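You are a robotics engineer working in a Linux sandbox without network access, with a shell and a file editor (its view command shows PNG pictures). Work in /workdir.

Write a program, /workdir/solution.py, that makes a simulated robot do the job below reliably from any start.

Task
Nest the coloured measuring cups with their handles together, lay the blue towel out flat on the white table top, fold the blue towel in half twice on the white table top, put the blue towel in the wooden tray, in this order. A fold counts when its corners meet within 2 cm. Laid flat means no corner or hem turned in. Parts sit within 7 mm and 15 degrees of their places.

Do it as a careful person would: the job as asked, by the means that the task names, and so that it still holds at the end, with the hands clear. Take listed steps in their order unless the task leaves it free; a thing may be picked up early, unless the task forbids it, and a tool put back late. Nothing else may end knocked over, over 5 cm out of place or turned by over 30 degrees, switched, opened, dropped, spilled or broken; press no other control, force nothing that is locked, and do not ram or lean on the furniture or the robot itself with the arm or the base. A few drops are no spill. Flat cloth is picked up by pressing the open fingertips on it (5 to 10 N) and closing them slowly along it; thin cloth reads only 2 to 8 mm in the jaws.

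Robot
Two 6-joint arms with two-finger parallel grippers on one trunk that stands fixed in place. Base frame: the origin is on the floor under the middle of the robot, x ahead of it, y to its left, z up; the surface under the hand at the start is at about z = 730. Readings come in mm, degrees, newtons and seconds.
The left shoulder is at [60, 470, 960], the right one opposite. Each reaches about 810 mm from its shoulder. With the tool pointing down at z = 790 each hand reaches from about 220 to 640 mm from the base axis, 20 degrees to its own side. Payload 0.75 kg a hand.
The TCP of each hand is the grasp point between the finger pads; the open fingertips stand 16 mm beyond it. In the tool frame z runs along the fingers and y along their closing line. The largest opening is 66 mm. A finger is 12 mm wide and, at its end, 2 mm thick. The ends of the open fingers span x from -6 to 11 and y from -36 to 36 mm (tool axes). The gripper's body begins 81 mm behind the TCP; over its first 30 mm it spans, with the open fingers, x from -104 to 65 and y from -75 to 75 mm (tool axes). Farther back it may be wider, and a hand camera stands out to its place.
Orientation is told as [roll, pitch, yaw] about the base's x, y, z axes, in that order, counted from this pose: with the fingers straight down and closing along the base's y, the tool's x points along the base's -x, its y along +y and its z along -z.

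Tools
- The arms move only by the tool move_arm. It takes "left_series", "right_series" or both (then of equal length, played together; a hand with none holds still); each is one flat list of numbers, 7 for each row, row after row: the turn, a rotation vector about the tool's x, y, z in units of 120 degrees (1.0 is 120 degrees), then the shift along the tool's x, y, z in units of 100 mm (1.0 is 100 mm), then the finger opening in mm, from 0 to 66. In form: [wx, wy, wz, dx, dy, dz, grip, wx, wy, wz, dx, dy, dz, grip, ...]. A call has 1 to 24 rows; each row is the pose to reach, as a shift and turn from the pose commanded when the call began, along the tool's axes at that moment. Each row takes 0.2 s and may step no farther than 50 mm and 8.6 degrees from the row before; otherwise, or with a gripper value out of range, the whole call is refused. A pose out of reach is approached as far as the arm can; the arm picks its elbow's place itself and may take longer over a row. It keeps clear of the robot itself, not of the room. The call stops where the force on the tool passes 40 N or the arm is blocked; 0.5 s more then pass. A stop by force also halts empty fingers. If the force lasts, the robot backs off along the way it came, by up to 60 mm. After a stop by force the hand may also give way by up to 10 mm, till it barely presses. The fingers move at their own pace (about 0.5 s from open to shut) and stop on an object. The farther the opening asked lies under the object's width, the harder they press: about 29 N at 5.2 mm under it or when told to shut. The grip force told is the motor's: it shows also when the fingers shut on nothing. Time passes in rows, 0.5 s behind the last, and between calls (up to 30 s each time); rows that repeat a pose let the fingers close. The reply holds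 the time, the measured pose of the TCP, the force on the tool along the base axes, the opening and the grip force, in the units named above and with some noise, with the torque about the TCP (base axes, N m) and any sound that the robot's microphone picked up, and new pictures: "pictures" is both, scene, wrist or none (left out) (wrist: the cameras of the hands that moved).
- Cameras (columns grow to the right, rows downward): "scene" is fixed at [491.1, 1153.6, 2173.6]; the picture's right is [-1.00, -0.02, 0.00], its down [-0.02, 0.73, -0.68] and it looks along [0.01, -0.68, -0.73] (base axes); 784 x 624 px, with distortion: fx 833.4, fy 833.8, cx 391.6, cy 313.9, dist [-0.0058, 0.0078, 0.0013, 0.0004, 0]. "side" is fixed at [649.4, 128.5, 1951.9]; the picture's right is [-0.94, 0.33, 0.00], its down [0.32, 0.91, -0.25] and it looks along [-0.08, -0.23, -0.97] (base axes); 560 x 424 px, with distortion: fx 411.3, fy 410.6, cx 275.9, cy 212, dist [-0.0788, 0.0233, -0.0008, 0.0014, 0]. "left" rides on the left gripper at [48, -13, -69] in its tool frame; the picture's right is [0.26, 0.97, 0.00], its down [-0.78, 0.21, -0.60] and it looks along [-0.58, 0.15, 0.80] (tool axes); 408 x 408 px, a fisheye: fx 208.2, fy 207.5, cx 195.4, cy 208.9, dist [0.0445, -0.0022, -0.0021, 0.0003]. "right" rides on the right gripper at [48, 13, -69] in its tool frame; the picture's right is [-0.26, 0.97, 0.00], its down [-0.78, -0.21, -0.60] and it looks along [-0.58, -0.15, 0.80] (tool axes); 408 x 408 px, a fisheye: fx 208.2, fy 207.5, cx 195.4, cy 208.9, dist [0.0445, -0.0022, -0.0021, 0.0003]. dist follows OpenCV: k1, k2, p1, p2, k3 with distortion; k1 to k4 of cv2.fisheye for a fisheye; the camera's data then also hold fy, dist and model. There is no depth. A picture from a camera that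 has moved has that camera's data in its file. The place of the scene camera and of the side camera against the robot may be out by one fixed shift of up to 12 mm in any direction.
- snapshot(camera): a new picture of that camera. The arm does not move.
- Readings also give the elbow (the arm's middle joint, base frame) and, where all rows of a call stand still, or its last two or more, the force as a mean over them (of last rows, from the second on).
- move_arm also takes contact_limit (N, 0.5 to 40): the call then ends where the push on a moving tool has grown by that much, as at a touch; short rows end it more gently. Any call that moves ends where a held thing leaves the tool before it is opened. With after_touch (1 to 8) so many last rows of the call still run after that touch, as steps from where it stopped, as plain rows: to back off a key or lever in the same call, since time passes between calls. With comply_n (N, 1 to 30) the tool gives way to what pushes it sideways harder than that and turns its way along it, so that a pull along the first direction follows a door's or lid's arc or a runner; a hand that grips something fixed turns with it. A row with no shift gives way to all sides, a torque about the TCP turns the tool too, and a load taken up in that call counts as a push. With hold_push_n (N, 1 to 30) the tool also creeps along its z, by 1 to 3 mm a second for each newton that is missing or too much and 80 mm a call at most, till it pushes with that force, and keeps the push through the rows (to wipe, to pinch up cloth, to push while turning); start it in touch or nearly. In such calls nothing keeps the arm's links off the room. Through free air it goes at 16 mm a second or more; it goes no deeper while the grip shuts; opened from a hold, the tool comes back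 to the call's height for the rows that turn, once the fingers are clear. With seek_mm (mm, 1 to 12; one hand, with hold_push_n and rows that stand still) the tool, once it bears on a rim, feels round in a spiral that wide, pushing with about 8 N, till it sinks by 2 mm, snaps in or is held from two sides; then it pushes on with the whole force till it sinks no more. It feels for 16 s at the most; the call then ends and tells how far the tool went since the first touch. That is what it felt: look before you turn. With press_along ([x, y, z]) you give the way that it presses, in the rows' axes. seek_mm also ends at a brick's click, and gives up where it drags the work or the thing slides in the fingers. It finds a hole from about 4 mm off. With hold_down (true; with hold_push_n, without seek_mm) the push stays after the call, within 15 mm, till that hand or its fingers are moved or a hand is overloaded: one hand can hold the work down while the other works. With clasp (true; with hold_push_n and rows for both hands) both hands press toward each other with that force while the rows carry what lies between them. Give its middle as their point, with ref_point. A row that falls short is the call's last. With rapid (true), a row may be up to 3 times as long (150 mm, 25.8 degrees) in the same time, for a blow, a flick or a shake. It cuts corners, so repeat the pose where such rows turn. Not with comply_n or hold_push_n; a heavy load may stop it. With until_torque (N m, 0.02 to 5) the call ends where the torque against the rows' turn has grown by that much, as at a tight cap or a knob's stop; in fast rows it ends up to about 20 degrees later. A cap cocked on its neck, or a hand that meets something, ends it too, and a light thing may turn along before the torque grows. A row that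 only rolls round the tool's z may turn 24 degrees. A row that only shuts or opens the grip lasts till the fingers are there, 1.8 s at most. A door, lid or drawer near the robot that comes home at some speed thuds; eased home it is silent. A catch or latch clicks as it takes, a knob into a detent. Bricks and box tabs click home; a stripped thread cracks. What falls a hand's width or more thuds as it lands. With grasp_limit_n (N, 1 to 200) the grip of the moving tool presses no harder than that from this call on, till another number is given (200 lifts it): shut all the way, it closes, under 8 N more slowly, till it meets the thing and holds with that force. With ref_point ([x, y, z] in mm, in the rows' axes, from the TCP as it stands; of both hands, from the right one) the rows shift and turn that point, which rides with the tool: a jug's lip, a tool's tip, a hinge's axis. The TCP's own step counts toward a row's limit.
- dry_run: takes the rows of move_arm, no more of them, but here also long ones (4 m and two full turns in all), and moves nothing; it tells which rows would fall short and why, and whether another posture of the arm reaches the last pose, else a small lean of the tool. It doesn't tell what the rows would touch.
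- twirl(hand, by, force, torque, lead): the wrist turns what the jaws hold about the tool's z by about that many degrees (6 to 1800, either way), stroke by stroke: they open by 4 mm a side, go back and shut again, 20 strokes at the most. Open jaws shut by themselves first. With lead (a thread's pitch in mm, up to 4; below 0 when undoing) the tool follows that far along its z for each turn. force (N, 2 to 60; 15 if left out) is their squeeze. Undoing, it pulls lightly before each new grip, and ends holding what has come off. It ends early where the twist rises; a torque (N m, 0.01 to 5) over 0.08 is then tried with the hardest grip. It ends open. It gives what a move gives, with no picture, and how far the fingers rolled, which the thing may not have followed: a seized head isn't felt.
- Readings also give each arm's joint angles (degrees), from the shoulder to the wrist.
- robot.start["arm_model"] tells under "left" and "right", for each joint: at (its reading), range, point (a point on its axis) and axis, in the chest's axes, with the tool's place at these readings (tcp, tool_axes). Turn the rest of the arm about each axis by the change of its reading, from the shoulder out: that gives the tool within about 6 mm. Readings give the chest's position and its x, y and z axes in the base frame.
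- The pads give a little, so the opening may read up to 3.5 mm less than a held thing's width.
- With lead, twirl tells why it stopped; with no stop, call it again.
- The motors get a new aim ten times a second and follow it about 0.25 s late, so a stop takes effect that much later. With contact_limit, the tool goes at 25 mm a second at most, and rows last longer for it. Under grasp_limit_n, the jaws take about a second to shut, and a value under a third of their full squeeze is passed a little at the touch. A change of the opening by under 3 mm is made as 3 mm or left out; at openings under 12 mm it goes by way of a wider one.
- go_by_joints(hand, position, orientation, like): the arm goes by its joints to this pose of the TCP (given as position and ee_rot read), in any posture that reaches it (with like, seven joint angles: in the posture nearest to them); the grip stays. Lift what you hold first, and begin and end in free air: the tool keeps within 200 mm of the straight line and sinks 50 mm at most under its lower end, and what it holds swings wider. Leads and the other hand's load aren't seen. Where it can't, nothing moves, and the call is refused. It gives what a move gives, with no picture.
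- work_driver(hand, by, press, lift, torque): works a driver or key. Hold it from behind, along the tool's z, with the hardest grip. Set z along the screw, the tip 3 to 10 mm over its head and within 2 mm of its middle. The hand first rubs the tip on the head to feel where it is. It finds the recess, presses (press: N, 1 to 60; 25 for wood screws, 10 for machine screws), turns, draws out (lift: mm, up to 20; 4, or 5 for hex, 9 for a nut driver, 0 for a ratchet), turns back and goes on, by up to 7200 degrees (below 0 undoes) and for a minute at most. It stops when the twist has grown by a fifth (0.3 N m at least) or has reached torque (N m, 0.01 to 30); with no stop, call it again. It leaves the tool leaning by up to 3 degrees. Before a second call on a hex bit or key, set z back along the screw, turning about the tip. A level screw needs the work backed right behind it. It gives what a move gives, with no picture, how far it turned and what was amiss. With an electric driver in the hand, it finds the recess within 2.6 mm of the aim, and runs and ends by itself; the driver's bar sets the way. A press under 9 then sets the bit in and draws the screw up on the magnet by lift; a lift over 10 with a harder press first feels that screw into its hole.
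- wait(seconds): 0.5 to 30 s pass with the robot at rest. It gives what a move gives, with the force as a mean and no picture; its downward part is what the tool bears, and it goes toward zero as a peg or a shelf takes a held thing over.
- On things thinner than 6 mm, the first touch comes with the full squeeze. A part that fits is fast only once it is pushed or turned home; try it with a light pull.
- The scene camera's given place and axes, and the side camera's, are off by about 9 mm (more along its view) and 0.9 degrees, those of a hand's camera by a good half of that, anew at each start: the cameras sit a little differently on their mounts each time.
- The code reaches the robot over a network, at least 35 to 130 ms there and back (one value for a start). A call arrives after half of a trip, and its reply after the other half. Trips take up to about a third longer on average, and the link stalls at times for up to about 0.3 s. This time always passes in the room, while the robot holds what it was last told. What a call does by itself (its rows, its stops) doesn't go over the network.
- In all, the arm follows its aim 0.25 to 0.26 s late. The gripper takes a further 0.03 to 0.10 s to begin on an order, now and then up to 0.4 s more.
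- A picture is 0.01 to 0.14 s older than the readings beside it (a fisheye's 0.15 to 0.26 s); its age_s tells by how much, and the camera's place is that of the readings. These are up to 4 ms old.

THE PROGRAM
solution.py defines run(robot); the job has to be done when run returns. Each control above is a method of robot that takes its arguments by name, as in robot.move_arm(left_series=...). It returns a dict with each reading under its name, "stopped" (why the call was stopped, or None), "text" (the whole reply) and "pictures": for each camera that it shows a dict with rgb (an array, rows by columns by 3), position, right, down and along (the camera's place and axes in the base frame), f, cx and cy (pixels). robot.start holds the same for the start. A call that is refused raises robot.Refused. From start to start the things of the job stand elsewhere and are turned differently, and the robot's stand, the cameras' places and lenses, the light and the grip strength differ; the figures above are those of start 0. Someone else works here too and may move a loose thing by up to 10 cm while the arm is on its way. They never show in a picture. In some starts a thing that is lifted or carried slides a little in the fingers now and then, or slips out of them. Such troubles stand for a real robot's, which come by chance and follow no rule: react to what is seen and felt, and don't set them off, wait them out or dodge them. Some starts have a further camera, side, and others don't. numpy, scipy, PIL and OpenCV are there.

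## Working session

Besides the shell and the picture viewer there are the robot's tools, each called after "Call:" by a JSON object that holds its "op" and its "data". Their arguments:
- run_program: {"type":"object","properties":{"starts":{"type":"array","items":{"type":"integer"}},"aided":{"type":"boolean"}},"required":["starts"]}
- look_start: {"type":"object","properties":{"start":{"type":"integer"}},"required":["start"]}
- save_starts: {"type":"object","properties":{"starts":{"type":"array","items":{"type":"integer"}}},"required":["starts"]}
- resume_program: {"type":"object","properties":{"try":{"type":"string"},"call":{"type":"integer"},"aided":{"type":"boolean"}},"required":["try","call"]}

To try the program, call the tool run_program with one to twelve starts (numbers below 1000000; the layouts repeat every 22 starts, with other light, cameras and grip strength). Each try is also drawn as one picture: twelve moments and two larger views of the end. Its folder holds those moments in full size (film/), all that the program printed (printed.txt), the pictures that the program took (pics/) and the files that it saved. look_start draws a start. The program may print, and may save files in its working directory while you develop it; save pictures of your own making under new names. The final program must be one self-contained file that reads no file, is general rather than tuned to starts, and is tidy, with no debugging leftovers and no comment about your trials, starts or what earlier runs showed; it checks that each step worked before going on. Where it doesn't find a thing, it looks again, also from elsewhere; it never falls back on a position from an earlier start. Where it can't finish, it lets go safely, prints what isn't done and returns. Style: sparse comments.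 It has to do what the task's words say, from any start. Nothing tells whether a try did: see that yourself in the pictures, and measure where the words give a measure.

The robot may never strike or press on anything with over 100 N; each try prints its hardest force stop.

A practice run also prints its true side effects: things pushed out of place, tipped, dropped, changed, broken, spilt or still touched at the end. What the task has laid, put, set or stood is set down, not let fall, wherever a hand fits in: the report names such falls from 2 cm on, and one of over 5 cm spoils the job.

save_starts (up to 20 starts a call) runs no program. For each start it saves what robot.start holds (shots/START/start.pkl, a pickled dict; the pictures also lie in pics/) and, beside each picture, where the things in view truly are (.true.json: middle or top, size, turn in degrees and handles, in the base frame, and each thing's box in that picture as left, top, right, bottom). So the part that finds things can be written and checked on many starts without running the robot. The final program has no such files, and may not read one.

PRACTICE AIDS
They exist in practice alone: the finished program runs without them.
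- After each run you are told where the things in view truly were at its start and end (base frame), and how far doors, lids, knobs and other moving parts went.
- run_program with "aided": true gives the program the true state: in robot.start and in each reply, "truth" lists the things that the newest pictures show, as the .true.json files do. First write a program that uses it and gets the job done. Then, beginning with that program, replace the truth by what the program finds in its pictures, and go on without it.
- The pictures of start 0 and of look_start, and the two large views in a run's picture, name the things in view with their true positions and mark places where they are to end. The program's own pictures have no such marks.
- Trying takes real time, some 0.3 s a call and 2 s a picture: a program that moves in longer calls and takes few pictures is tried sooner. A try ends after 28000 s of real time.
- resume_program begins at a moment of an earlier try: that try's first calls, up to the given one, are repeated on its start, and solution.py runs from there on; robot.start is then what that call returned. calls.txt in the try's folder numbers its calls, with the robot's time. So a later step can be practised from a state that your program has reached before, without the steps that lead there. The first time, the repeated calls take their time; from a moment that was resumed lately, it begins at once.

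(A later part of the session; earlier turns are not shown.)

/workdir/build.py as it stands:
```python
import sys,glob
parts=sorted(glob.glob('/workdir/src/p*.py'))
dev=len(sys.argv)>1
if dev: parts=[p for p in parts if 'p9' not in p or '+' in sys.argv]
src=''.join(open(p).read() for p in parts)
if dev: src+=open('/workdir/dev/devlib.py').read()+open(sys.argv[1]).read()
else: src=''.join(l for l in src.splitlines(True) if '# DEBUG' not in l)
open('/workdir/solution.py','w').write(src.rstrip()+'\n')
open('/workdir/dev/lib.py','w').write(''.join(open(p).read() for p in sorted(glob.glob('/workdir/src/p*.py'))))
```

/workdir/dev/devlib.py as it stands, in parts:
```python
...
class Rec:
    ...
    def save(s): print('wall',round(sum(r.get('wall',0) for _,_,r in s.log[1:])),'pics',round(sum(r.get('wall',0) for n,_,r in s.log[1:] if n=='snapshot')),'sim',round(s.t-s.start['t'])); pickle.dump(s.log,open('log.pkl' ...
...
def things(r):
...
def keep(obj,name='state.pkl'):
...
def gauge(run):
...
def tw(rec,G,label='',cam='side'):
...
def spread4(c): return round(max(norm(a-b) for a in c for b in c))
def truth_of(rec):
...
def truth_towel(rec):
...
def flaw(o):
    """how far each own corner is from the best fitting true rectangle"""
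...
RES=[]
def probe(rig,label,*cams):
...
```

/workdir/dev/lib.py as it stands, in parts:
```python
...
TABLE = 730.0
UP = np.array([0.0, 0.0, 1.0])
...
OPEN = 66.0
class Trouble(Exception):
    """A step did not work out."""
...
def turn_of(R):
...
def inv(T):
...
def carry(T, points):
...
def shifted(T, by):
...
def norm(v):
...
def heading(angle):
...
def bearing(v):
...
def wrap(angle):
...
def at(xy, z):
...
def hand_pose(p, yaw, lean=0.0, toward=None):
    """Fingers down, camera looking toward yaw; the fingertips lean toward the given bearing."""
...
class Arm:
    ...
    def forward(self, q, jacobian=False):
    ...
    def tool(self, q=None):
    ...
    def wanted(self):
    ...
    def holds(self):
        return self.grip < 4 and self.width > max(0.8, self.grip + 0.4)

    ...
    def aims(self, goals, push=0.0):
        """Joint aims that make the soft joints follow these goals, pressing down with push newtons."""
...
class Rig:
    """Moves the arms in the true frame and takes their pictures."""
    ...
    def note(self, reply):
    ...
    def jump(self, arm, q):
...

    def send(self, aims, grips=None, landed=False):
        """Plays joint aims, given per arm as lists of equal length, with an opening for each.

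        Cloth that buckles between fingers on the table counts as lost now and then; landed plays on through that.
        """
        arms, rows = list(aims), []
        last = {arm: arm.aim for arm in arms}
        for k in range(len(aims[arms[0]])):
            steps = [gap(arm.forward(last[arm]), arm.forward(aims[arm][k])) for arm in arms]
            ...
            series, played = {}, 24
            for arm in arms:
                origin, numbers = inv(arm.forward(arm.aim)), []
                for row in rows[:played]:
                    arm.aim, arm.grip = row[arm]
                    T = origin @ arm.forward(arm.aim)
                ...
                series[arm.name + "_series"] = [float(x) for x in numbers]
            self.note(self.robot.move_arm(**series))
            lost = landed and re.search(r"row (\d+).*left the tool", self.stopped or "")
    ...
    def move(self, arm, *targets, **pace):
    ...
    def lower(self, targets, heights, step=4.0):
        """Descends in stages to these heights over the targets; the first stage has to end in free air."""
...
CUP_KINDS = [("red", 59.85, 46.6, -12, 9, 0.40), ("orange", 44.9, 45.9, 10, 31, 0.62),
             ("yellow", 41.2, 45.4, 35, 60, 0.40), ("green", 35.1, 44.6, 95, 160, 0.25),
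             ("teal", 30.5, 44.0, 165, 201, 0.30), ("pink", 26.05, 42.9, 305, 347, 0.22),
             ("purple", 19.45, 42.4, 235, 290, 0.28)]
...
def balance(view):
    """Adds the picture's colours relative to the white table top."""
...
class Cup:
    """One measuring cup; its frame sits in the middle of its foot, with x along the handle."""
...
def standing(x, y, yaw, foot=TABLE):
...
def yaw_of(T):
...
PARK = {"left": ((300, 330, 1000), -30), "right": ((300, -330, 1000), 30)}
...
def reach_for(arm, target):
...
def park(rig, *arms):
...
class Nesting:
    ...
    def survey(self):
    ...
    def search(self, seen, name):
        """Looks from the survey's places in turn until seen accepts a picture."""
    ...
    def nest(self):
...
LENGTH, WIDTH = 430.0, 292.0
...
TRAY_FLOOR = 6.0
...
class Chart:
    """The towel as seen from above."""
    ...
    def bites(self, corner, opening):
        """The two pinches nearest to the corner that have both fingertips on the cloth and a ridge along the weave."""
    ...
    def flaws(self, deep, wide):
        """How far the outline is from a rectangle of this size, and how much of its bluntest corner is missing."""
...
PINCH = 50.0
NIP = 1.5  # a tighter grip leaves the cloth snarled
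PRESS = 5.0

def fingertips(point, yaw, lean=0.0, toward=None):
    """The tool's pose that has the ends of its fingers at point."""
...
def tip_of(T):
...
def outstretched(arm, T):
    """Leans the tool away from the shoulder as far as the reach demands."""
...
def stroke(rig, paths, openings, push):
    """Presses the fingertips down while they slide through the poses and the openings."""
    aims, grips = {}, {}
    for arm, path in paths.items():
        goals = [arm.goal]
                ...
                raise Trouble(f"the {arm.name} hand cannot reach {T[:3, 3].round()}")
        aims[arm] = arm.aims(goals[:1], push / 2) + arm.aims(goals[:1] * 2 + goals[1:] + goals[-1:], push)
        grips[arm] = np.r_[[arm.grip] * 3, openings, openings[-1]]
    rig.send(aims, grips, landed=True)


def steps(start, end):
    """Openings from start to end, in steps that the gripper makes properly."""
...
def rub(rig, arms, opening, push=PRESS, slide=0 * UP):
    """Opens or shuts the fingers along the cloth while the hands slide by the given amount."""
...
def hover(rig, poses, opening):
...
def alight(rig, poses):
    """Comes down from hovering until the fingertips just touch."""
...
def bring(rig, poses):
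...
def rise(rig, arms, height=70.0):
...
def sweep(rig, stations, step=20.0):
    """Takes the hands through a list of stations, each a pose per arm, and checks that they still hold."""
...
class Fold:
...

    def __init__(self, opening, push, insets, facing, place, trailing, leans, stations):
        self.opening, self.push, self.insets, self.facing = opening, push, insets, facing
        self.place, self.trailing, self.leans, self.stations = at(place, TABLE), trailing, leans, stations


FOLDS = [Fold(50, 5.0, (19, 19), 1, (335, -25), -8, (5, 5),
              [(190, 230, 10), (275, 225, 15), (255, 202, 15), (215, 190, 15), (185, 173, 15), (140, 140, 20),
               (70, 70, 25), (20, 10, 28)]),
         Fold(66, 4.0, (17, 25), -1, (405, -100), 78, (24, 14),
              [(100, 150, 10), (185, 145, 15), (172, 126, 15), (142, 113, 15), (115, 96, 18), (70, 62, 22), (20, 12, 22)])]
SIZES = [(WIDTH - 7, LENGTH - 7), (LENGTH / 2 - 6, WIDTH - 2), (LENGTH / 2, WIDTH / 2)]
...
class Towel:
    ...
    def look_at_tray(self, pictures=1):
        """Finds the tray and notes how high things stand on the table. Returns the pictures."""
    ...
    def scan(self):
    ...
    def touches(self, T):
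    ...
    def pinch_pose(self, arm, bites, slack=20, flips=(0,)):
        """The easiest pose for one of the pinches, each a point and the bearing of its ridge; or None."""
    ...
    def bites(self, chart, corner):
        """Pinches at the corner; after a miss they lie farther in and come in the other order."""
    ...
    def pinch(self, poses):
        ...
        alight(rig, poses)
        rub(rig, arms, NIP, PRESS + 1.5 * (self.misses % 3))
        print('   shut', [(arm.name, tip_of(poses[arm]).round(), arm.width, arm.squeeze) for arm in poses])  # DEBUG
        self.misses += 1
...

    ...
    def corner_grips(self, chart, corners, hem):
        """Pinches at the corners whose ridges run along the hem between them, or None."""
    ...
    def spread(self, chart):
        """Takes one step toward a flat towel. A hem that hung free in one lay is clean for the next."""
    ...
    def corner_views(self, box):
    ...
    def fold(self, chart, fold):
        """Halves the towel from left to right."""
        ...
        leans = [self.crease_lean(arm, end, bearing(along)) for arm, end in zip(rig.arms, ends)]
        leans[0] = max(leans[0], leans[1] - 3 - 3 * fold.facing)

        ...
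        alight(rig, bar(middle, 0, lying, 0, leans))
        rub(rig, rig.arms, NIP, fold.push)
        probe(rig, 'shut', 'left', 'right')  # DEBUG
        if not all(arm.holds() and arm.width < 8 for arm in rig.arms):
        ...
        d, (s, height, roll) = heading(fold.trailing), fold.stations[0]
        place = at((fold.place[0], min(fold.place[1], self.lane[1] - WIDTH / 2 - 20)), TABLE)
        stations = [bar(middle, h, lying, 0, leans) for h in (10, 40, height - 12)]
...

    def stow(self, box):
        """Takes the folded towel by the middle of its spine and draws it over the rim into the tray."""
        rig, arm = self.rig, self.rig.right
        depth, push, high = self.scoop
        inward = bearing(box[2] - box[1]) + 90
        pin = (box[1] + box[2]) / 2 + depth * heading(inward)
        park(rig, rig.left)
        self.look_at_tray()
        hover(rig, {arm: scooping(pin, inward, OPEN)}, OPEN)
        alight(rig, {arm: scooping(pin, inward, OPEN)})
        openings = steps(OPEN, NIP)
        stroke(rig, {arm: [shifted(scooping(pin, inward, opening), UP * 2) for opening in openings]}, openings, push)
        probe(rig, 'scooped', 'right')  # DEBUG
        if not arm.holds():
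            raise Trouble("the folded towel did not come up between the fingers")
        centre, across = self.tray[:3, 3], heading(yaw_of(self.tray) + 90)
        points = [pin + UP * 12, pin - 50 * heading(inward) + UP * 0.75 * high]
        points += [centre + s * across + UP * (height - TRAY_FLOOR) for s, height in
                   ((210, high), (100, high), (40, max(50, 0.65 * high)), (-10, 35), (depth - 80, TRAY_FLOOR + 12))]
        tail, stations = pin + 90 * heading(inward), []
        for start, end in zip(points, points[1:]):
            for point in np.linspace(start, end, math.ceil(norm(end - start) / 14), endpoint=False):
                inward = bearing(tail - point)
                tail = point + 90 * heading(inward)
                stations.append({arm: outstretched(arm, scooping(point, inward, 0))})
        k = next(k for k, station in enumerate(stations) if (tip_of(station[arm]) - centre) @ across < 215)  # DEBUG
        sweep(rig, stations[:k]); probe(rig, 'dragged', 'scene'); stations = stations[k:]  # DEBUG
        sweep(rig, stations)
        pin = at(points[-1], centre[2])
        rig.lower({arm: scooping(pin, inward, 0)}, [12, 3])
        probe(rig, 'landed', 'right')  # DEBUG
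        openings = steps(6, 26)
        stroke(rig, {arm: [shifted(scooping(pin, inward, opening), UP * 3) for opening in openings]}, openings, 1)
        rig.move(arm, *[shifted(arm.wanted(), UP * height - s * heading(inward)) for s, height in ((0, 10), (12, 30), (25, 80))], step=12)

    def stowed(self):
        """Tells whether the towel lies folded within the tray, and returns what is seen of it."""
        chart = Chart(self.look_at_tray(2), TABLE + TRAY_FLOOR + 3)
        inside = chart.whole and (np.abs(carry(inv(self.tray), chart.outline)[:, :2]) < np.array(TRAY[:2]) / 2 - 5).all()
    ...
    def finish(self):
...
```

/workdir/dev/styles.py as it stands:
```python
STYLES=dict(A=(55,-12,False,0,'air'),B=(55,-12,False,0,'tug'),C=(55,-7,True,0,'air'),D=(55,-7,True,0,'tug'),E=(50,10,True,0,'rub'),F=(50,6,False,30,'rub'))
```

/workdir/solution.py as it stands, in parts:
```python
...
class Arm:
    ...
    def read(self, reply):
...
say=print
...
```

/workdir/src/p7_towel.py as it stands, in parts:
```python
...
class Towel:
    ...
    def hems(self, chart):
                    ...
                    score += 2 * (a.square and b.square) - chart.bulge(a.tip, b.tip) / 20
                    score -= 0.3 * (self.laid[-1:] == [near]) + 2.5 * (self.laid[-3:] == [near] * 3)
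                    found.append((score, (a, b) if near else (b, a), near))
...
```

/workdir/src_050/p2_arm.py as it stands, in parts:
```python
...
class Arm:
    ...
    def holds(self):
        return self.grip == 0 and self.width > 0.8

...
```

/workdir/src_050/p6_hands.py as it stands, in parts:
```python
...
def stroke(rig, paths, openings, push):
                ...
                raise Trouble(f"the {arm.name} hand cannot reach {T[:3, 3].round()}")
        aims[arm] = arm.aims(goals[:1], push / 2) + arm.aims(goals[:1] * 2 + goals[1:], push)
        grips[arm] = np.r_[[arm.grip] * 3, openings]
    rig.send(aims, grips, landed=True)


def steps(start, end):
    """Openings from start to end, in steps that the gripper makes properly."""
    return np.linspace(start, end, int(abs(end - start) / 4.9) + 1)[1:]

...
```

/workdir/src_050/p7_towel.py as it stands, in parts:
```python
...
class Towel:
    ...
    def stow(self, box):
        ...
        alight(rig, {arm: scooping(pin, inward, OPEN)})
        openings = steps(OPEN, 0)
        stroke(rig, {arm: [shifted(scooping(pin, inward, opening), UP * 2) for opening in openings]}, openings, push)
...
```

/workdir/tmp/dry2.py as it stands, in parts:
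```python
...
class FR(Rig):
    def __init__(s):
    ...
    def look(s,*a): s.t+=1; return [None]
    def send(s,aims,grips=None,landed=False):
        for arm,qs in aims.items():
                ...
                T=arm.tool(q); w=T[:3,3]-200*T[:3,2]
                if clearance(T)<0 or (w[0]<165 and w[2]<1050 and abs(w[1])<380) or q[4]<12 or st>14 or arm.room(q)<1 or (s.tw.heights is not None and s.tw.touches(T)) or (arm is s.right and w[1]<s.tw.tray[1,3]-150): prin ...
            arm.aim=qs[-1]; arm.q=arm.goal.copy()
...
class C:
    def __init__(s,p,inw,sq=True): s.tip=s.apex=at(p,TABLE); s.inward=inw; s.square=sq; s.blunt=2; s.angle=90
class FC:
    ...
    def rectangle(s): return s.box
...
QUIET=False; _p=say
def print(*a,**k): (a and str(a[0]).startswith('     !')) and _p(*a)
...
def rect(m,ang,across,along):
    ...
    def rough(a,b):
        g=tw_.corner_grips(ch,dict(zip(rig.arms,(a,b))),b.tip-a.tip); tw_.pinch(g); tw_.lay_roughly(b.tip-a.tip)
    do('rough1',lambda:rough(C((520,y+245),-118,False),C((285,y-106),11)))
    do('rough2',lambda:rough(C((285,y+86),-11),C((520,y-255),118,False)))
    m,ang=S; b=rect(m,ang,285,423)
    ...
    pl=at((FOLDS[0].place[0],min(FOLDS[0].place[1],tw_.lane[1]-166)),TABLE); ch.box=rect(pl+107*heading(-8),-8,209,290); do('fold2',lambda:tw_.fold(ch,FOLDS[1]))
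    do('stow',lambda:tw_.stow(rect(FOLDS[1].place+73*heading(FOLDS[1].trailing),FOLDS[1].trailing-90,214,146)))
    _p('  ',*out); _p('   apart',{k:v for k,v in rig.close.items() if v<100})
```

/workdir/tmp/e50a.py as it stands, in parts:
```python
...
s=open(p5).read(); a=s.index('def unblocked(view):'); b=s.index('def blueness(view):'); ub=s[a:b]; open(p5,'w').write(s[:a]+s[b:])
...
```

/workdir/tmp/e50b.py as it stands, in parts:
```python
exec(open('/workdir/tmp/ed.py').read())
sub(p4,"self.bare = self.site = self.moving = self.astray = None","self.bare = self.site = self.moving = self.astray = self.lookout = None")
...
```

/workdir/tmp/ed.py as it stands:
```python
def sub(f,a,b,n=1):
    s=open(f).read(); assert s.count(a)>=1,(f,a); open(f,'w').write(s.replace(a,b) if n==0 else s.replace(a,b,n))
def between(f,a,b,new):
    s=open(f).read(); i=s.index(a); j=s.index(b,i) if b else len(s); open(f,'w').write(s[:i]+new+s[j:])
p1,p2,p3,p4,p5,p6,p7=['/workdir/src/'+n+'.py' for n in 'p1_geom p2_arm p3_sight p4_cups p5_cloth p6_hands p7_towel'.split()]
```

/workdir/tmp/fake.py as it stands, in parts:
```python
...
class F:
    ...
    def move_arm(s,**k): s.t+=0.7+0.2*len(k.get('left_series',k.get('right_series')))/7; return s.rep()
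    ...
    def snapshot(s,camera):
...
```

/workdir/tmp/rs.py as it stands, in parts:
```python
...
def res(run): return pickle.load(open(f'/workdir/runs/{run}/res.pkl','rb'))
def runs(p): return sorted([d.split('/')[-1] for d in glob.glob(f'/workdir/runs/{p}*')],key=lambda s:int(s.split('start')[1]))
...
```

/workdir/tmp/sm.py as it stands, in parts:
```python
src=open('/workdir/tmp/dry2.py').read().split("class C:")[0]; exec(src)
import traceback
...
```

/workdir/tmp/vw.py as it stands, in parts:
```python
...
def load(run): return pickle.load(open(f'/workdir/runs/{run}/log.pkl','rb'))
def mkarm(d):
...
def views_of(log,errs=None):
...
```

Call:
{"op": "run_program", "data": {"starts": [22], "aided": true}}

```text
start 22: the program ran to its end; ended at 159 s after 108 calls; force stops 0; side effects: checked towel is still touched; picture: runs/052_start22/film.png
truly, at the start (base frame, mm): plastic measure middle [636.0, 111.0, 753.0], turned 6.0 degrees; plastic measure middle [681.0, -105.0, 753.0], turned 37.0 degrees; plastic measure middle [308.0, 231.0, 753.0], turned -155.0 degrees; plastic measure middle [350.0, 98.0, 752.0], turned 174.0 degrees; plastic measure middle [545.0, 270.0, 752.0], turned 146.0 degrees; plastic measure middle [519.0, -9.0, 752.0], turned -3.0 degrees; plastic measure middle [337.0, -41.0, 751.0], turned 172.0 degrees; blue towel middle [505.0, -223.0, 758.0], its own corners [[544.0, -225.0, 731.0], [477.0, -349.0, 731.0], [553.0, -265.0, 731.0], [487.0, -93.0, 731.0]], 18% lying open; white table top top [595.0, -190.0, 730.0], turned 90.0 degrees; wooden tray top [555.0, -499.0, 736.0], turned -93.0 degrees
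truly, at the end (base frame, mm): plastic measure middle [636.0, 111.0, 753.0], turned 6.0 degrees; plastic measure middle [681.0, -105.0, 753.0], turned 37.0 degrees; plastic measure middle [308.0, 231.0, 753.0], turned -155.0 degrees; plastic measure middle [350.0, 98.0, 752.0], turned 174.0 degrees; plastic measure middle [545.0, 270.0, 752.0], turned 146.0 degrees; plastic measure middle [519.0, -9.0, 752.0], turned -3.0 degrees; plastic measure middle [337.0, -41.0, 751.0], turned 172.0 degrees; blue towel middle [505.0, -223.0, 755.0], its own corners [[543.0, -226.0, 731.0], [475.0, -345.0, 731.0], [555.0, -264.0, 731.0], [487.0, -93.0, 731.0]], 18% lying open; white table top top [595.0, -190.0, 730.0], turned 90.0 degrees; wooden tray top [555.0, -499.0, 736.0], turned -93.0 degrees; wooden tray middle [555.0, -499.0, 745.0], turned -93.0 degrees
every row is in reach
-1 -1 20/10:- 20/20:- 28/10:- 28/20:- 28/28:- 36/20:- 36/28:-
every row is in reach
-1 1 20/10:- 20/20:- 28/10:- 28/20:- 28/28:- 36/20:- 36/28:-
right hand would fall short: row 14, 15, 16, 17, 18, 19, 20, 21, 22, 23, 24 (row 14: the arm would meet the other arm; short by 7.0 mm and 0.0 degrees; another posture of the arm reaches the last pose)
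1 -1 20/10:115 20/20:150 28/10:- 28/20:135 28/28:195 36/20:110 36/28:145
empty 2.5 (2.4, 0.0) 2.4 0.1
empty 1.5 (2.4, 0.1) 2.4 0.2
empty 1.0 (0.0, 24.0) 0.0 23.7
   tray 0.75 (array([ 552., -504.]), -3)
   tray 0.87 (array([ 550., -504.]), -3)
[ 496. -322.  730.] open 0.18 top 810.0 sides (141, 113, 184, 144) diag (41, 256) [[544, -225, 731], [477, -349, 731], [553, -265, 731], [487, -93, 731]]
STOP stopped in row 13 (right hand): the held thing left the tool
STOP stopped in row 1 (right hand): the held thing left the tool;
T move stopped: stopped in row 1 (right hand): the held thing left the tool; the commanded pose is now the measured one
wall 185 pics 16 sim 158
```

```bash
cd /workdir && cat > tmp/a.py <<'E'
exec(open('/workdir/tmp/rs.py').read())
log=load('052_start22')
for j,(n,k,r) in list(enumerate(log))[-8:]:
    say(j,n,r.get('t'),r.get('right_width'),r.get('right_grasp_force'),r.get('right_position'),r.get('right_ft_force'),np.round(k.get('right_series',[])[6::7],1),r.get('stopped'))
say(log[-1][2]['text'][:600])
for j,(n,k,r) in enumerate(log):
    if n=='move_arm' and 0<min(k.get('right_series',[99]*7)[6::7])<3 : say(j,np.round(k['right_series'][6::7],1),r['right_width'],r['right_grasp_force'],r['t']-log[j-1][2]['t'])
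E
python3 tmp/a.py; grep -l grasp_limit dev/*.py runs/*/solution.py | head
```

```text
101 move_arm 147.4 50.1 0.1 [499.1, -318.7, 767.3] [0.9, -0.5, 1.8] [50. 50. 50. 50.] None
102 move_arm 148.6 50.1 0.0 [499.0, -318.7, 753.3] [0.2, -0.2, 3.0] [50. 50. 50.] None
103 move_arm 149.6 50.1 0.3 [502.6, -319.7, 748.6] [-5.1, -1.9, 4.8] [50. 50.] None
104 move_arm 154.5 2.7 2.3 [504.3, -319.8, 748.1] [-1.6, 0.4, 3.9] [50.  50.  50.  44.7 39.4 34.2 28.9 23.6 18.3 13.1  7.8  2.5  2.5] stopped in row 13 (right hand): the held thing left the tool; the commanded pose is now the measured one
105 go_by_joints 155.3 3.0 3.3 [504.5, -319.7, 747.9] [-4.6, -1.4, 10.9] [] None
106 move_arm 156.2 2.7 2.7 [500.2, -321.0, 748.8] [7.4, 1.3, -2.7] [2.5] None
107 move_arm 157.7 2.4 1.5 [497.6, -321.4, 763.8] [-2.2, -0.1, 0.4] [2.5] stopped in row 1 (right hand): the held thing left the tool; the commanded pose is now the measured one
108 go_by_joints 158.5 2.4 1.0 [497.7, -321.5, 763.9] [-2.8, -1.3, -0.6] [] None
t: 158.5
left_position: [299.3, 327.0, 997.7]
left_ee_rot: [-2.8, -1.6, -25.9]
left_ft_force: [-0.1, 0.3, 0.4]
left_torque: [-0.01, -0.11, 0.04]
left_width: 66.0
left_grasp_force: 0.1
left_joint angles: [28.8, -14.9, 0.0, 118.0, 2.9, 75.2, 2.2]
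left_elbow: [43.0, 479.0, 1264.8]
right_position: [497.7, -321.5, 763.9]
right_ee_rot: [-0.6, -3.1, 108.7]
right_ft_force: [-2.8, -1.3, -0.6]
right_torque: [0.03, -0.11, -0.05]
right_width: 2.4
right_grasp_force: 1.0
right_joint angles: [17.4, 38.3, 0.0, 92.3, 4.0, 49.0, -93.9]
right_elbow: [282.0, -400.0, 1159.1]
chest position: [0.0, 0.2, 959.9]
chest
35 [15.6 11.2  6.9  2.5  2.5] 2.4 0.0 2.5999999999999943
38 [15.4 10.8  6.1  1.5  1.5] 2.4 0.1 3.3999999999999986
41 [15.2 10.5  5.8  1.   1. ] 0.0 24.0 2.3999999999999986
104 [50.  50.  50.  44.7 39.4 34.2 28.9 23.6 18.3 13.1  7.8  2.5  2.5] 2.7 2.3 4.900000000000006
106 [2.5] 2.7 2.7 0.8999999999999773
107 [2.5] 2.4 1.5 1.5
```

```bash
cd /workdir && cat > dev/g1.py <<'E'
def run(robot):
    rec=Rec(robot)
    try:
        rig=Rig(rec); rec.rig=rig; L,R=rig.arms
        for arm in rig.arms: rig.jump(arm, reach_for(arm, hand_pose(*PARK[arm.name])))
        def g(*ws,**k):
            t=rec.t; r=rec.move_arm(right_series=[x for w in ws for x in (0,0,0,0,0,0,w)],**k); rig.note(r); R.grip=ws[-1]
            return f"{ws[-1]}{k.get('grasp_limit_n','') and '@'+str(k['grasp_limit_n'])}:{R.width}/{R.squeeze}/{rec.t-t:.1f}s{'!' if r['stopped'] else ''}"
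        print(*[g(12,w) for w in (1.1,1.4,1.7,2.0,3.0)])
        print(g(12,0,grasp_limit_n=8),g(12,2.5),g(0),g(12,0,grasp_limit_n=4),g(12,0,grasp_limit_n=14),g(66,grasp_limit_n=200))
        def P(gapw,ll,lr):
            return {L:fingertips(np.array([300,-50,870.]),180,-ll),R:fingertips(np.array([300+gapw,-50,870.]),0,lr)}
        p=P(215,28,20); bring(rig,{L:p[L]}); bring(rig,{R:p[R]}); out=[]
        for ll in (20,28,36):
            rig.move(L,P(0,ll,0)[L])
            for lr in (10,20,28):
                ws=np.linspace(215,100,24); o=inv(R.forward(R.aim))
                t=rec.dry_run(right_series=[float(x) for w in ws for T in [o@P(w,ll,lr)[R]] for x in (*turn_of(T[:3,:3])/120,*T[:3,3]/100,66)])['text']; m=re.search(r'row (\d+):[^;]*other arm',t)
                out.append(f"{ll}/{lr}:{ws[int(m[1])-1]:.0f}" if m else f"{ll}/{lr}:-")
        print(*out)
        park(rig,R); park(rig,L)
        N=Nesting(rig); N.survey(); T=Towel(rig,N.cups); T.look_at_tray(); chart=T.scan(); park(rig,L)
        for mode in ('2.5','then8','lim8','lim4','full'):
            corner=min(chart.corners,key=lambda c:c.tip[1]-20*c.square); G=T.pinch_pose(R,T.bites(chart,corner),40)
            hover(rig,{R:G},PINCH); alight(rig,{R:G}); o=[]
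            if mode[:3]=='lim': g(50,grasp_limit_n=int(mode[3:]))
            t=rec.t; rub(rig,[R],2.5 if mode in('2.5','then8') else 0); o.append(f'{R.width}/{R.squeeze}/{rec.t-t:.1f}s')
            if mode=='then8': o.append(g(0,grasp_limit_n=8))
            for h in (8,25,70,110):
                try: rig.move(R,shifted(G,UP*h))
                except Trouble: o.append('!')
                o.append(f'{R.width}/{R.squeeze}')
            rec.snapshot(camera='right'); print(mode,*o,truth_of(rec)[-80:])
            try: rig.move(R,shifted(G,UP*25),shifted(G,UP*6),step=15)
            except Trouble: print('!')
            g(PINCH,grasp_limit_n=200); rise(rig,[R])
            chart=T.chart({R:((tip_of(G)[0]-60,tip_of(G)[1]+20),10)})
    except Trouble as e: print('T',e)
    finally: rec.save()
E
python3 build.py dev/g1.py
```

```text
(no output)
```

Call:
{"op": "run_program", "data": {"starts": [22], "aided": true}}

```text
start 22: the program ran to its end; ended at 249 s after 175 calls; force stops 0; side effects: none; picture: runs/053_start22/film.png
truly, at the start (base frame, mm): plastic measure middle [636.0, 111.0, 753.0], turned 6.0 degrees; plastic measure middle [681.0, -105.0, 753.0], turned 37.0 degrees; plastic measure middle [308.0, 231.0, 753.0], turned -155.0 degrees; plastic measure middle [350.0, 98.0, 752.0], turned 174.0 degrees; plastic measure middle [545.0, 270.0, 752.0], turned 146.0 degrees; plastic measure middle [519.0, -9.0, 752.0], turned -3.0 degrees; plastic measure middle [337.0, -41.0, 751.0], turned 172.0 degrees; blue towel middle [505.0, -223.0, 758.0], its own corners [[544.0, -225.0, 731.0], [477.0, -349.0, 731.0], [553.0, -265.0, 731.0], [487.0, -93.0, 731.0]], 18% lying open; white table top top [595.0, -190.0, 730.0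], turned 90.0 degrees; wooden tray top [555.0, -499.0, 736.0], turned -93.0 degrees
truly, at the end (base frame, mm): plastic measure middle [636.0, 111.0, 753.0], turned 6.0 degrees; plastic measure middle [681.0, -105.0, 753.0], turned 37.0 degrees; plastic measure middle [308.0, 231.0, 753.0], turned -155.0 degrees; plastic measure middle [350.0, 98.0, 752.0], turned 174.0 degrees; plastic measure middle [545.0, 270.0, 752.0], turned 146.0 degrees; plastic measure middle [519.0, -9.0, 752.0], turned -3.0 degrees; plastic measure middle [337.0, -41.0, 751.0], turned 172.0 degrees; blue towel middle [507.0, -226.0, 751.0], its own corners [[541.0, -226.0, 731.0], [446.0, -359.0, 731.0], [551.0, -264.0, 731.0], [487.0, -93.0, 731.0]], 21% lying open; white table top top [595.0, -190.0, 730.0], turned 90.0 degrees; wooden tray top [555.0, -499.0, 736.0], turned -93.0 degrees; wooden tray middle [555.0, -499.0, 745.0], turned -93.0 degrees
1.1:0.0/25.8/1.4s 1.4:2.1/0.0/1.4s 1.7:2.1/0.0/1.4s 2.0:2.1/0.1/1.4s 3.0:2.1/0.1/1.4s
0@8:0.3/0.0/1.5s 2.5:1.8/0.0/1.6s 0:0.0/25.9/1.3s 0@4:0.0/0.0/1.6s 0@14:0.0/25.7/1.5s 66@200:66.0/0.1/1.2s
20/10:- 20/20:- 20/28:115 28/10:- 28/20:- 28/28:105 36/10:- 36/20:- 36/28:-
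   tray 0.77 (array([ 554., -504.]), -3)
   tray 0.88 (array([ 552., -504.]), -3)
STOP stopped in row 7 (right hand): the held thing left the tool;
STOP stopped in row 6 (right hand): the held thing left the tool;
2.5 2.7/2.9/7.7s 2.4/3.1 2.4/2.9 2.4/3.5 2.4/2.4 40, 286) [[543, -227, 731], [507, -357, 840], [554, -265, 731], [487, -93, 731]]
then8 2.7/10.2/4.6s 0@8:2.7/10.3/0.9s 2.7/10.1 2.7/10.0 2.7/10.0 2.7/9.8 39, 270) [[542, -227, 731], [470, -349, 816], [554, -264, 731], [487, -93, 731]]
lim8 13.5/6.3/5.2s 2.4/33.0 2.7/7.5 2.7/7.4 2.7/7.9 40, 262) [[541, -226, 731], [459, -339, 816], [554, -264, 731], [487, -93, 731]]
lim4 20.1/2.7/4.8s 3.3/4.4 3.0/3.6 3.0/3.2 3.0/2.9 41, 261) [[541, -226, 731], [448, -335, 821], [552, -265, 731], [487, -93, 731]]
full 3.9/5.5/8.4s 2.4/32.7 2.4/33.8 2.4/32.8 2.4/33.1 41, 246) [[540, -226, 731], [439, -319, 816], [550, -266, 731], [487, -93, 731]]
wall 398 pics 24 sim 249
```

```bash
cd /workdir && cat > tmp/ep.py <<'E'
exec(open('/workdir/tmp/rs.py').read())
from multiprocessing import Pool
import sys
def episodes(run):
    log=load(run); G=gauge(run); out=[]; o=None; cur={}
    try: first=res(run)[0]['call']
    except: return []
    for j,(n,k,r) in enumerate(log):
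        for x in things(r):
            if 'towel' in x['name']: o=x
        if j<first or 'left_width' not in r or not r.get('arms'): continue
        for i,name in enumerate(('left','right')):
            a=r['arms'][i]; w=r[name+'_width']
            if a['grip']<4:
                if name not in cur:
                    arm=mkarm(a); arm.read(r); T=arm.tool(); c=carry(G,o['own_corners']); d=norm((c-tip_of(T))[:,:2]); m=int(d.argmin())
                    ang=min(abs(wrap(2*(bearing(c[(m+s)%4]-c[m])-bearing(T[:3,1])+90)))/2 for s in (1,3))
                    cur[name]=dict(run=run,j=j,arm=name,corner=m if d[m]<60 else None,d=round(d[m]),ang=round(ang),open=o['lies_open'],w=[],sq=[])
                elif w<12: cur[name]['w'].append(w); cur[name]['sq'].append(r[name+'_grasp_force'])
            elif name in cur: out.append(cur.pop(name))
    return out
if __name__=='__main__':
    E=sum(Pool(2).map(episodes,runs(sys.argv[1])),[]); pickle.dump(E,open('/workdir/tmp/ep.pkl','wb'))
    E=[e for e in E if len(e['w'])>3 and e['w'][-1]>0.8 and e['corner'] is not None]
    for nm,sel in (('heap',lambda e:e['open']<0.8),('flat hem',lambda e:e['open']>=0.8 and e['ang']<20),('flat diag',lambda e:e['open']>=0.8 and e['ang']>=20)):
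        for cs in ((0,2),(1,3)):
            w=[np.median(e['w']) for e in E if sel(e) and e['corner'] in cs]
            say(nm,cs,len(w),np.histogram(w,[0,1.45,1.75,2.05,2.35,2.65,2.95,3.5,4.5,20])[0])
E
python3 tmp/ep.py 050
```

```text
heap (0, 2) 77 [ 0  2  4  9 16 16 15 12  3]
heap (1, 3) 124 [ 2  3 12 24 20 10 24 19 10]
flat hem (0, 2) 28 [ 0  1  3 10  9  4  1  0  0]
flat hem (1, 3) 25 [0 2 9 7 2 3 2 0 0]
flat diag (0, 2) 32 [ 0  1  6  6 10  5  3  0  1]
flat diag (1, 3) 37 [ 0  3  5  8  9 11  1  0  0]
```

```bash
cd /workdir && cat > tmp/e.py <<'E'
exec(open('/workdir/tmp/ed.py').read())
sub(p6,"NIP = 1.5  # a tighter grip leaves the cloth snarled\n","NIP = 7.5\n")
sub(p2,"return self.grip < 4 and self.width > max(0.8, self.grip + 0.4)","return self.grip == 0 and self.width > 0.8")
sub(p2,"def send(self, aims, grips=None, landed=False):","def send(self, aims, grips=None, landed=False, **options):")
sub(p2,"self.robot.move_arm(**series)","self.robot.move_arm(**series, **options)")
sub(p6,'''aims[arm] = arm.aims(goals[:1], push / 2) + arm.aims(goals[:1] * 2 + goals[1:] + goals[-1:], push)
        grips[arm] = np.r_[[arm.grip] * 3, openings, openings[-1]]
    rig.send(aims, grips, landed=True)''','''aims[arm] = arm.aims(goals[:1], push / 2) + arm.aims(goals[:1] * 2 + goals[1:], push)
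        grips[arm] = np.r_[[arm.grip] * 3, openings]
    rig.send(aims, grips, landed=True, grasp_limit_n=200)


def nip(rig, arms):
    """Shuts the fingers on a ridge of cloth, gently so as not to snarl it."""
    rig.send({arm: [arm.aim] * 3 for arm in arms}, {arm: [0] * 3 for arm in arms}, landed=True, grasp_limit_n=NIP)''')
sub(p7,"        rub(rig, arms, NIP, PRESS + 1.5 * (self.misses % 3))\n","        rub(rig, arms, 9, PRESS + 1.5 * (self.misses % 3))\n        nip(rig, arms)\n")
sub(p7,"        rub(rig, rig.arms, NIP, fold.push)\n","        rub(rig, rig.arms, 11, fold.push)\n        nip(rig, rig.arms)\n")
sub(p7,"openings = steps(OPEN, NIP)","openings = steps(OPEN, 0)")
sub(p7,"def __init__(self, opening, push, insets, facing, place, trailing, leans, stations):","def __init__(self, opening, push, insets, facing, place, room, trailing, leans, stations):")
sub(p7,"self.place, self.trailing, self.leans, self.stations = at(place, TABLE), trailing, leans, stations","self.place, self.room, self.trailing, self.leans, self.stations = place, room, trailing, leans, stations")
sub(p7,"1, (335, -25), -8, (5, 5),","1, (335, -25), 166, -8, (10, 3),")
sub(p7,"-1, (405, -100), 78, (24, 14),","-1, (420, -80), 215, 78, (20, 10),")
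sub(p7,"self.lane[1] - WIDTH / 2 - 20","self.lane[1] - fold.room")
sub(p7,"leans[0] = max(leans[0], leans[1] - 3 - 3 * fold.facing)","leans[0] = max(leans[0], leans[1] + 1 - 7 * fold.facing - 4 * (fold.facing < 0))")
sub(p7,"leans[0] = max(leans[0], leans[1] + 1 - 7 * fold.facing - 4 * (fold.facing < 0))","leans[0] = max(leans[0], leans[1] - 5 * fold.facing)")
f='/workdir/tmp/dry2.py'
sub(f,"def send(s,aims,grips=None,landed=False):","def send(s,aims,grips=None,landed=False,**k):")
sub(f,"g=tw_.corner_grips(ch,dict(zip(rig.arms,(a,b))),b.tip-a.tip); tw_.pinch(g)","g=tw_.corner_grips(ch,dict(zip(rig.arms,(a,b))),b.tip-a.tip)\n        if g is None: return False\n        tw_.pinch(g)")
sub(f,"rect(FOLDS[1].place+73*","rect(at((FOLDS[1].place[0],min(FOLDS[1].place[1],tw_.lane[1]-215)),TABLE)+73*")
sub(f,"s.tw.touches(T)) or","s.tw.touches(T) and s.label!='stow') or")
E
python3 tmp/e.py && python3 build.py dev/e1.py && python3 tmp/dry2.py
```

```text
== 255 (420, 240) (555, -499, -3) mid -98.0 site (array([440., -75., 730.]), 0)
   double290:39 double490:107 rough1:34 rough2:34 near:34 far:32 views:10 fold1:31 fold2:28 stow:36
   apart {'scan': 34, 'fold1': 39, 'fold2': 25}
== 205 (410, 280) (493, -441, 8) mid -55.0 site (array([430., -65., 730.]), 0)
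   double290:39 double490:107 rough1:34 rough2:31 near:34 far:32 views:10 fold1:31 fold2:28 stow:34
   apart {'scan': 28, 'fold1': 25, 'fold2': 19}
== 255 (410, 180) (458, -545, 1) mid -130.0 site (array([ 440., -110.,  730.]), -4)
     ! near left tip [364.  94. 751.] wrist [467.  88. 939.] q [ 42.  58.  58.  21.  85. -53.] step 8 touch True
   double290:39 double490:107 rough1:34 rough2:34 near:34 far:35 views:10 fold1:31 fold2:28 stow:36
   apart {'scan': 37, 'fold1': 39, 'fold2': 27}
== 255 (520, 180) (458, -545, 1) mid -130.0 site (array([ 460., -115.,  730.]), -12)
   double290:39 double490:107 rough1:32 rough2:34 near:33 far:0NO views:10 fold1:30 fold2:28 stow:36
   apart {'scan': 37, 'fold1': 39, 'fold2': 27}
== 155 (450, 230) (431, -489, 11) mid -89.0 site (array([420., -75., 730.]), -4)
     ! rough2 right tip [ 505. -302.  843.] wrist [ 394. -269. 1024.] q [ 30.  21. 110. -40.  33. -96.] step 15 touch False
   double290:39 double490:107 rough1:34 rough2:34 near:34 far:32 views:10 fold1:31 fold2:28 stow:35
   apart {'scan': 32, 'fold1': 21, 'fold2': 24}
```

```bash
cd /workdir && cat > tmp/e.py <<'E'
exec(open('/workdir/tmp/ed.py').read())
sub(p6,"    aims, grips = {}, {}\n","    aims, grips, closing = {}, {}, openings[-1] < openings[0]\n")
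sub(p6,"grasp_limit_n=200)","grasp_limit_n=200 if closing else NIP)")
between(p7,'    def stow(self','    def stowed(','''    def stow(self, box):
        """Takes the folded towel by the middle of its spine and draws it over the rim into the tray."""
        rig, arm = self.rig, self.rig.right
        depth, push, high = self.scoop
        grasp = scooping if depth > 25 else lambda pin, inward, opening: fingertips(pin, inward)
        inward = bearing(box[2] - box[1]) + 90
        pin = (box[1] + box[2]) / 2 + depth * heading(inward)
        park(rig, rig.left)
        self.look_at_tray()
        hover(rig, {arm: grasp(pin, inward, OPEN)}, OPEN)
        alight(rig, {arm: grasp(pin, inward, OPEN)})
        openings = steps(OPEN, 14)
        stroke(rig, {arm: [shifted(grasp(pin, inward, opening), UP * 2) for opening in openings]}, openings, push)
        nip(rig, [arm])
        probe(rig, 'scooped', 'right')  # DEBUG
        if not arm.holds():
            raise Trouble("the folded towel did not come up between the fingers")
        centre, across = self.tray[:3, 3], heading(yaw_of(self.tray) + 90)
        points = [pin + UP * 12, pin - 50 * heading(inward) + UP * 0.75 * high]
        points += [centre + s * across + UP * (height - TRAY_FLOOR) for s, height in
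                   ((210, high), (100, high), (40, max(50, 0.65 * high)), (-10, 35), (depth - 80, TRAY_FLOOR + 12))]
        tail, stations = pin + 90 * heading(inward), []
        for start, end in zip(points, points[1:]):
            for point in np.linspace(start, end, math.ceil(norm(end - start) / 14), endpoint=False):
                inward = bearing(tail - point)
                tail = point + 90 * heading(inward)
                stations.append({arm: outstretched(arm, grasp(point, inward, 0))})
        k = next(k for k, station in enumerate(stations) if (tip_of(station[arm]) - centre) @ across < 215)  # DEBUG
        sweep(rig, stations[:k]); probe(rig, 'dragged', 'scene'); stations = stations[k:]  # DEBUG
        sweep(rig, stations)
        pin = at(points[-1], centre[2])
        rig.lower({arm: grasp(pin, inward, 0)}, [12, 3])
        probe(rig, 'landed', 'right')  # DEBUG
        openings = steps(6, 26 if depth > 25 else OPEN)
        stroke(rig, {arm: [shifted(grasp(pin, inward, opening), UP * 3) for opening in openings]}, openings, 1 if depth > 25 else 3)
        rig.move(arm, *[shifted(arm.wanted(), UP * height - s * heading(inward)) for s, height in ((0, 10), (12, 30), (25, 80))], step=12)

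''')
E
python3 tmp/e.py && cat > dev/e2.py <<'E'
import random, traceback, os
def pairs(o):
    c=np.array(o['own_corners']); return round(norm(c[0]-c[1])),round(norm(c[2]-c[3]))
class Dev(Towel):
    used=None; o=None; views=0; stage=0
    def mark(s,m): rec=s.rig.robot; s.out.append(m); print('##',m,len(rec.log)-1,round(rec.t),truth_of(rec))
    def scan(s):
        chart=Towel.scan(s); rec=s.rig.robot; s.o=o=truth_towel(rec); share=chart.area/LENGTH/WIDTH; used,s.used=s.used,None; s.last=used
        note(rec,'scan',share=share,used=used,laid=list(s.laid),truth=o)
        if o is None: s.mark('?')
        elif used=='F': s.mark('F'+'/'.join(map(str,flaw(o))))
        elif used=='rough': s.mark('r')
        elif used=='f1': s.mark(f'h{max(pairs(o))}')
        elif used=='f2': s.mark(f"q{spread4(np.array(o['own_corners']))}")
        return chart
    def trail(s):
        l=Towel.trail(s); s.mark(f't{l:.0f}'); return l
    def lies_flat(s,chart):
        o=s.o; rec=s.rig.robot
        if o is None or not chart.whole or o['lies_open']<0.93 or chart.area<0.9*LENGTH*WIDTH: return False
        f=flaw(o); fl=chart.flaws(*SIZES[0])
        if fl[0]<20 and fl[1]<20 and s.views<4 and s.last:
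            s.views+=1; note(rec,'closeups',flaw=f,flaws=Chart(chart.views+s.corner_views(chart.rectangle())).flaws(*SIZES[0]),far=fl)
        return f.max()<=9 and o['lies_open']>=0.97 or (s.lays>=3 or rec.t>LIMIT-350) and f.max()<=28 and o['lies_open']>=0.95
    def folded(s,chart,folds):
        share=chart.area/LENGTH/WIDTH; note(s.rig.robot,'folded',folds=folds,flaws=chart.flaws(*SIZES[folds]),share=share,truth=truth_towel(s.rig.robot))
        return chart.whole and abs(share*2**folds-0.98)<0.22
    def fold(s,chart,fold):
        k=FOLDS.index(fold)+1; note(s.rig.robot,f'fold{k}',box=chart.rectangle()); Towel.fold(s,chart,fold); s.used=f'f{k}'; s.lays=0
    def stow(s,box):
        s.scoop=s.R.choice([15,42]),s.R.choice([4,6]),s.R.choice([55,80,110]); note(s.rig.robot,'stow',scoop=s.scoop,box=box); Towel.stow(s,box)
    def stowed(s):
        ok,seen=Towel.stowed(s); o=truth_towel(s.rig.robot); note(s.rig.robot,'stowed',ok=ok,truth=o)
        s.mark(f"s{s.scoop[0]}.{s.scoop[2]}:{o and spread4(np.array(o['own_corners']))}{'+' if ok else '-'}"); return ok,seen
    def let_go(s):
        import sys; e=sys.exc_info()[1]
        if e is not None: note(s.rig.robot,'trouble',e=str(e)); s.used=None; s.mark('!'+str(e)[-9:].replace(' ','_'))
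        Towel.let_go(s)
def run(robot):
    global QUIET,NIP; QUIET=True
    rec=Rec(robot); rec.limit=LIMIT; out=[]; R=random.Random(int(abs(robot.start['left_position'][0]*977+robot.start['right_position'][1]*131)*10))
    m=re.search(r'start(\d+)',os.getcwd()); NIP=(7.5,200)[int(m[1])%2] if m else R.choice([7.5,200]); out.append(f'[{NIP}]')
    try:
        rig=Rig(rec); rec.rig=rig; N=Nesting(rig); N.survey(); keep(N,'survey.pkl')
        N.nest(); park(rig,*rig.arms); keep(N); T=Dev(rig,N.cups); T.out=out; T.R=R; T.mark(f'N{round(rec.t)}/{len(N.failed)}')
        for k in range(6):
            try:
                T.finish(); T.mark(f'DONE{rec.t:.0f}')
                if rec.t>LIMIT-400: break
            except Trouble as e: T.mark('!!'+str(e)[-9:])
            except Exception as e: print(traceback.format_exc()); T.mark('CRASH '+repr(e)[:40]); T.let_go()
    except (Trouble,Timeout) as e: out.append('END '+str(e))
    finally: rec.save(); pickle.dump(RES,open('res.pkl','wb')); say(' '.join(out))
LIMIT=1300
E
python3 build.py dev/e2.py && python3 tmp/dry2.py | head -8; cat tmp/sm.py | head -50
```

```text
== 255 (420, 240) (555, -499, -3) mid -98.0 site (array([440., -75., 730.]), 0)
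   double290:39 double490:107 rough1:34 rough2:34 near:34 far:32 views:10 fold1:31 fold2:28 stow:37
   apart {'scan': 34, 'fold1': 39, 'fold2': 25}
== 205 (410, 280) (493, -441, 8) mid -55.0 site (array([430., -65., 730.]), 0)
   double290:39 double490:107 rough1:34 rough2:31 near:34 far:32 views:10 fold1:31 fold2:28 stow:35
   apart {'scan': 28, 'fold1': 25, 'fold2': 19}
== 255 (410, 180) (458, -545, 1) mid -130.0 site (array([ 440., -110.,  730.]), -4)
     ! near left tip [364.  94. 751.] wrist [467.  88. 939.] q [ 42.  58.  58.  21.  85. -53.] step 8 touch True
src=open('/workdir/tmp/dry2.py').read().split("class C:")[0]; exec(src)
import traceback
note=probe=lambda *a,**k:None
_p=say
def print(*a,**k): pass
run='049_start9'; log=load(run); R=pickle.load(open(f'runs/{run}/res.pkl','rb')); V=views_of(log); st=pickle.load(open(f'runs/{run}/state.pkl','rb'))
cups=[Cup(*k) for k in CUP_KINDS]
for c,d in zip(cups,st['cups']): c.__dict__.update(d)
rig=FR(); T=Towel(rig,cups); rig.tw=T; rig.label=''; T.near=205; T.tray=standing(450,-470,0,736)
scans=[r for r in R if r['label']=='scan']
first=[balance(v) for v in V if v.j<scans[0]['call']][-6:-4]
rig.look=lambda *a:first[-1:]*len(a)
_q=_p; _p=lambda *a:None if str(a[0]).startswith('     !') else _q(*a)
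T.look_at_tray(); _p(T.tray[:3,3],T.middle)
for r in scans[::2]:
    vs=[balance(v) for v in V if v.j<=r['call']][-4:]; ch=Chart(vs); rig.look=lambda *a:vs[:len(a)]
    T.used=None; T.trails=0; T.laid=[]
    try:
        t=time.time(); fl=ch.flaws(*SIZES[0]); flat=T.lies_flat(ch); T.scan(); T.spread(ch); e=''
    except Trouble as x: e=str(x); T.let_go()
    except Exception: e=traceback.format_exc()
    _p(r['call'],r['state'],round(r['share'],2),np.round(fl),flat,T.used,e,round(time.time()-t))
    if r['state'] and r['share']>0.4:
        try: T.fold(ch,FOLDS[1]); T.stow(ch.rectangle()); _p(T.stowed()[0])
        except Trouble as x: _p(x)
```

```bash
cd /workdir && cat > tmp/sm.py <<'E'
import sys
src=open('/workdir/tmp/dry2.py').read().split("class C:")[0]; exec(src)
exec(open('/workdir/dev/'+sys.argv[1]).read())
import traceback
note=probe=lambda *a,**k:None
_p=say
def print(*a,**k): pass
run='050_start36'; log=load(run); R=pickle.load(open(f'runs/{run}/res.pkl','rb')); V=views_of(log); st=pickle.load(open(f'runs/{run}/state.pkl','rb'))
cups=[Cup(*k) for k in CUP_KINDS]
for c,d in zip(cups,st['cups']): c.__dict__.update(d)
rig=FR(); T=Dev(rig,cups); T.out=[]; T.R=random.Random(1); rig.tw=T; rig.label=''; T.near=205; T.tray=standing(450,-470,0,736); apart=lambda *a:99
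scans=[r for r in R if r['label']=='scan']
first=[balance(v) for v in V if v.j<scans[0]['call']][-6:-4]
rig.look=lambda *a:first[-1:]*len(a)
_q=_p; _p=lambda *a:None if str(a[0]).startswith('     !') else _q(*a)
T.look_at_tray(); _p(T.tray[:3,3],T.middle)
for r in scans[:1]+scans[5:16:2]+scans[14:15]:
    vs=[balance(v) for v in V if v.j<=r['call']][-4:]; rig.look=lambda *a:vs[:len(a)]; rig.log=log[:r['call']+1]; T.chart=lambda *a:Chart(vs)
    T.used=None; T.trails=0; T.laid=[]; t=time.time()
    try:
        ch=T.scan(); T.last='F'; flat=T.lies_flat(ch); T.spread(ch); e=''
    except Trouble as x: e=str(x); T.let_go()
    except Exception: e=traceback.format_exc()
    _p(r['call'],r['state'],round(r['share'],2),flat,T.used,e,round(time.time()-t))
    try:
        if flat: T.fold(ch,FOLDS[0])
        if r['state'] and r['share']>0.4: _p(T.folded(ch,1)); T.fold(ch,FOLDS[1]); T.stow(ch.rectangle()); _p(T.stowed()[0])
    except Trouble as x: _p(x)
_p(T.out)
E
python3 tmp/sm.py e2.py
```

```text
[ 450. -470.  736.] -68.0
328 0 0.17 False None  1
464 0 0.28 False None  1
575 0 0.95 False rough  1
644 0 0.96 False rough  1
723 0 0.97 True rough  1
790 0 0.98 True rough  1
846 1 0.49 False None  1
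True
False
834 1 0.49 False None  0
True
False
['t304', 't366', 't364', 's15.80:296-', 't366', 's15.80:296-']
```

```bash
cd /workdir && sed -i 's/score -= 0.3 \* (self.laid\[-1:\] == \[near\])/score -= 1.2 * (near == self.laid[-1] if self.laid else not near)/' src/p7_towel.py && python3 build.py dev/e2.py && python3 tmp/sm.py e2.py
```

```text
[ 450. -470.  736.] -68.0
328 0 0.17 False None  1
464 0 0.28 False None  0
575 0 0.95 False F  1
644 0 0.96 False F  1
723 0 0.97 True rough  1
790 0 0.98 True F  1
846 1 0.49 False None  1
True
False
834 1 0.49 False None  0
True
False
['t304', 't366', 't364', 's15.80:296-', 't366', 's15.80:296-']
```

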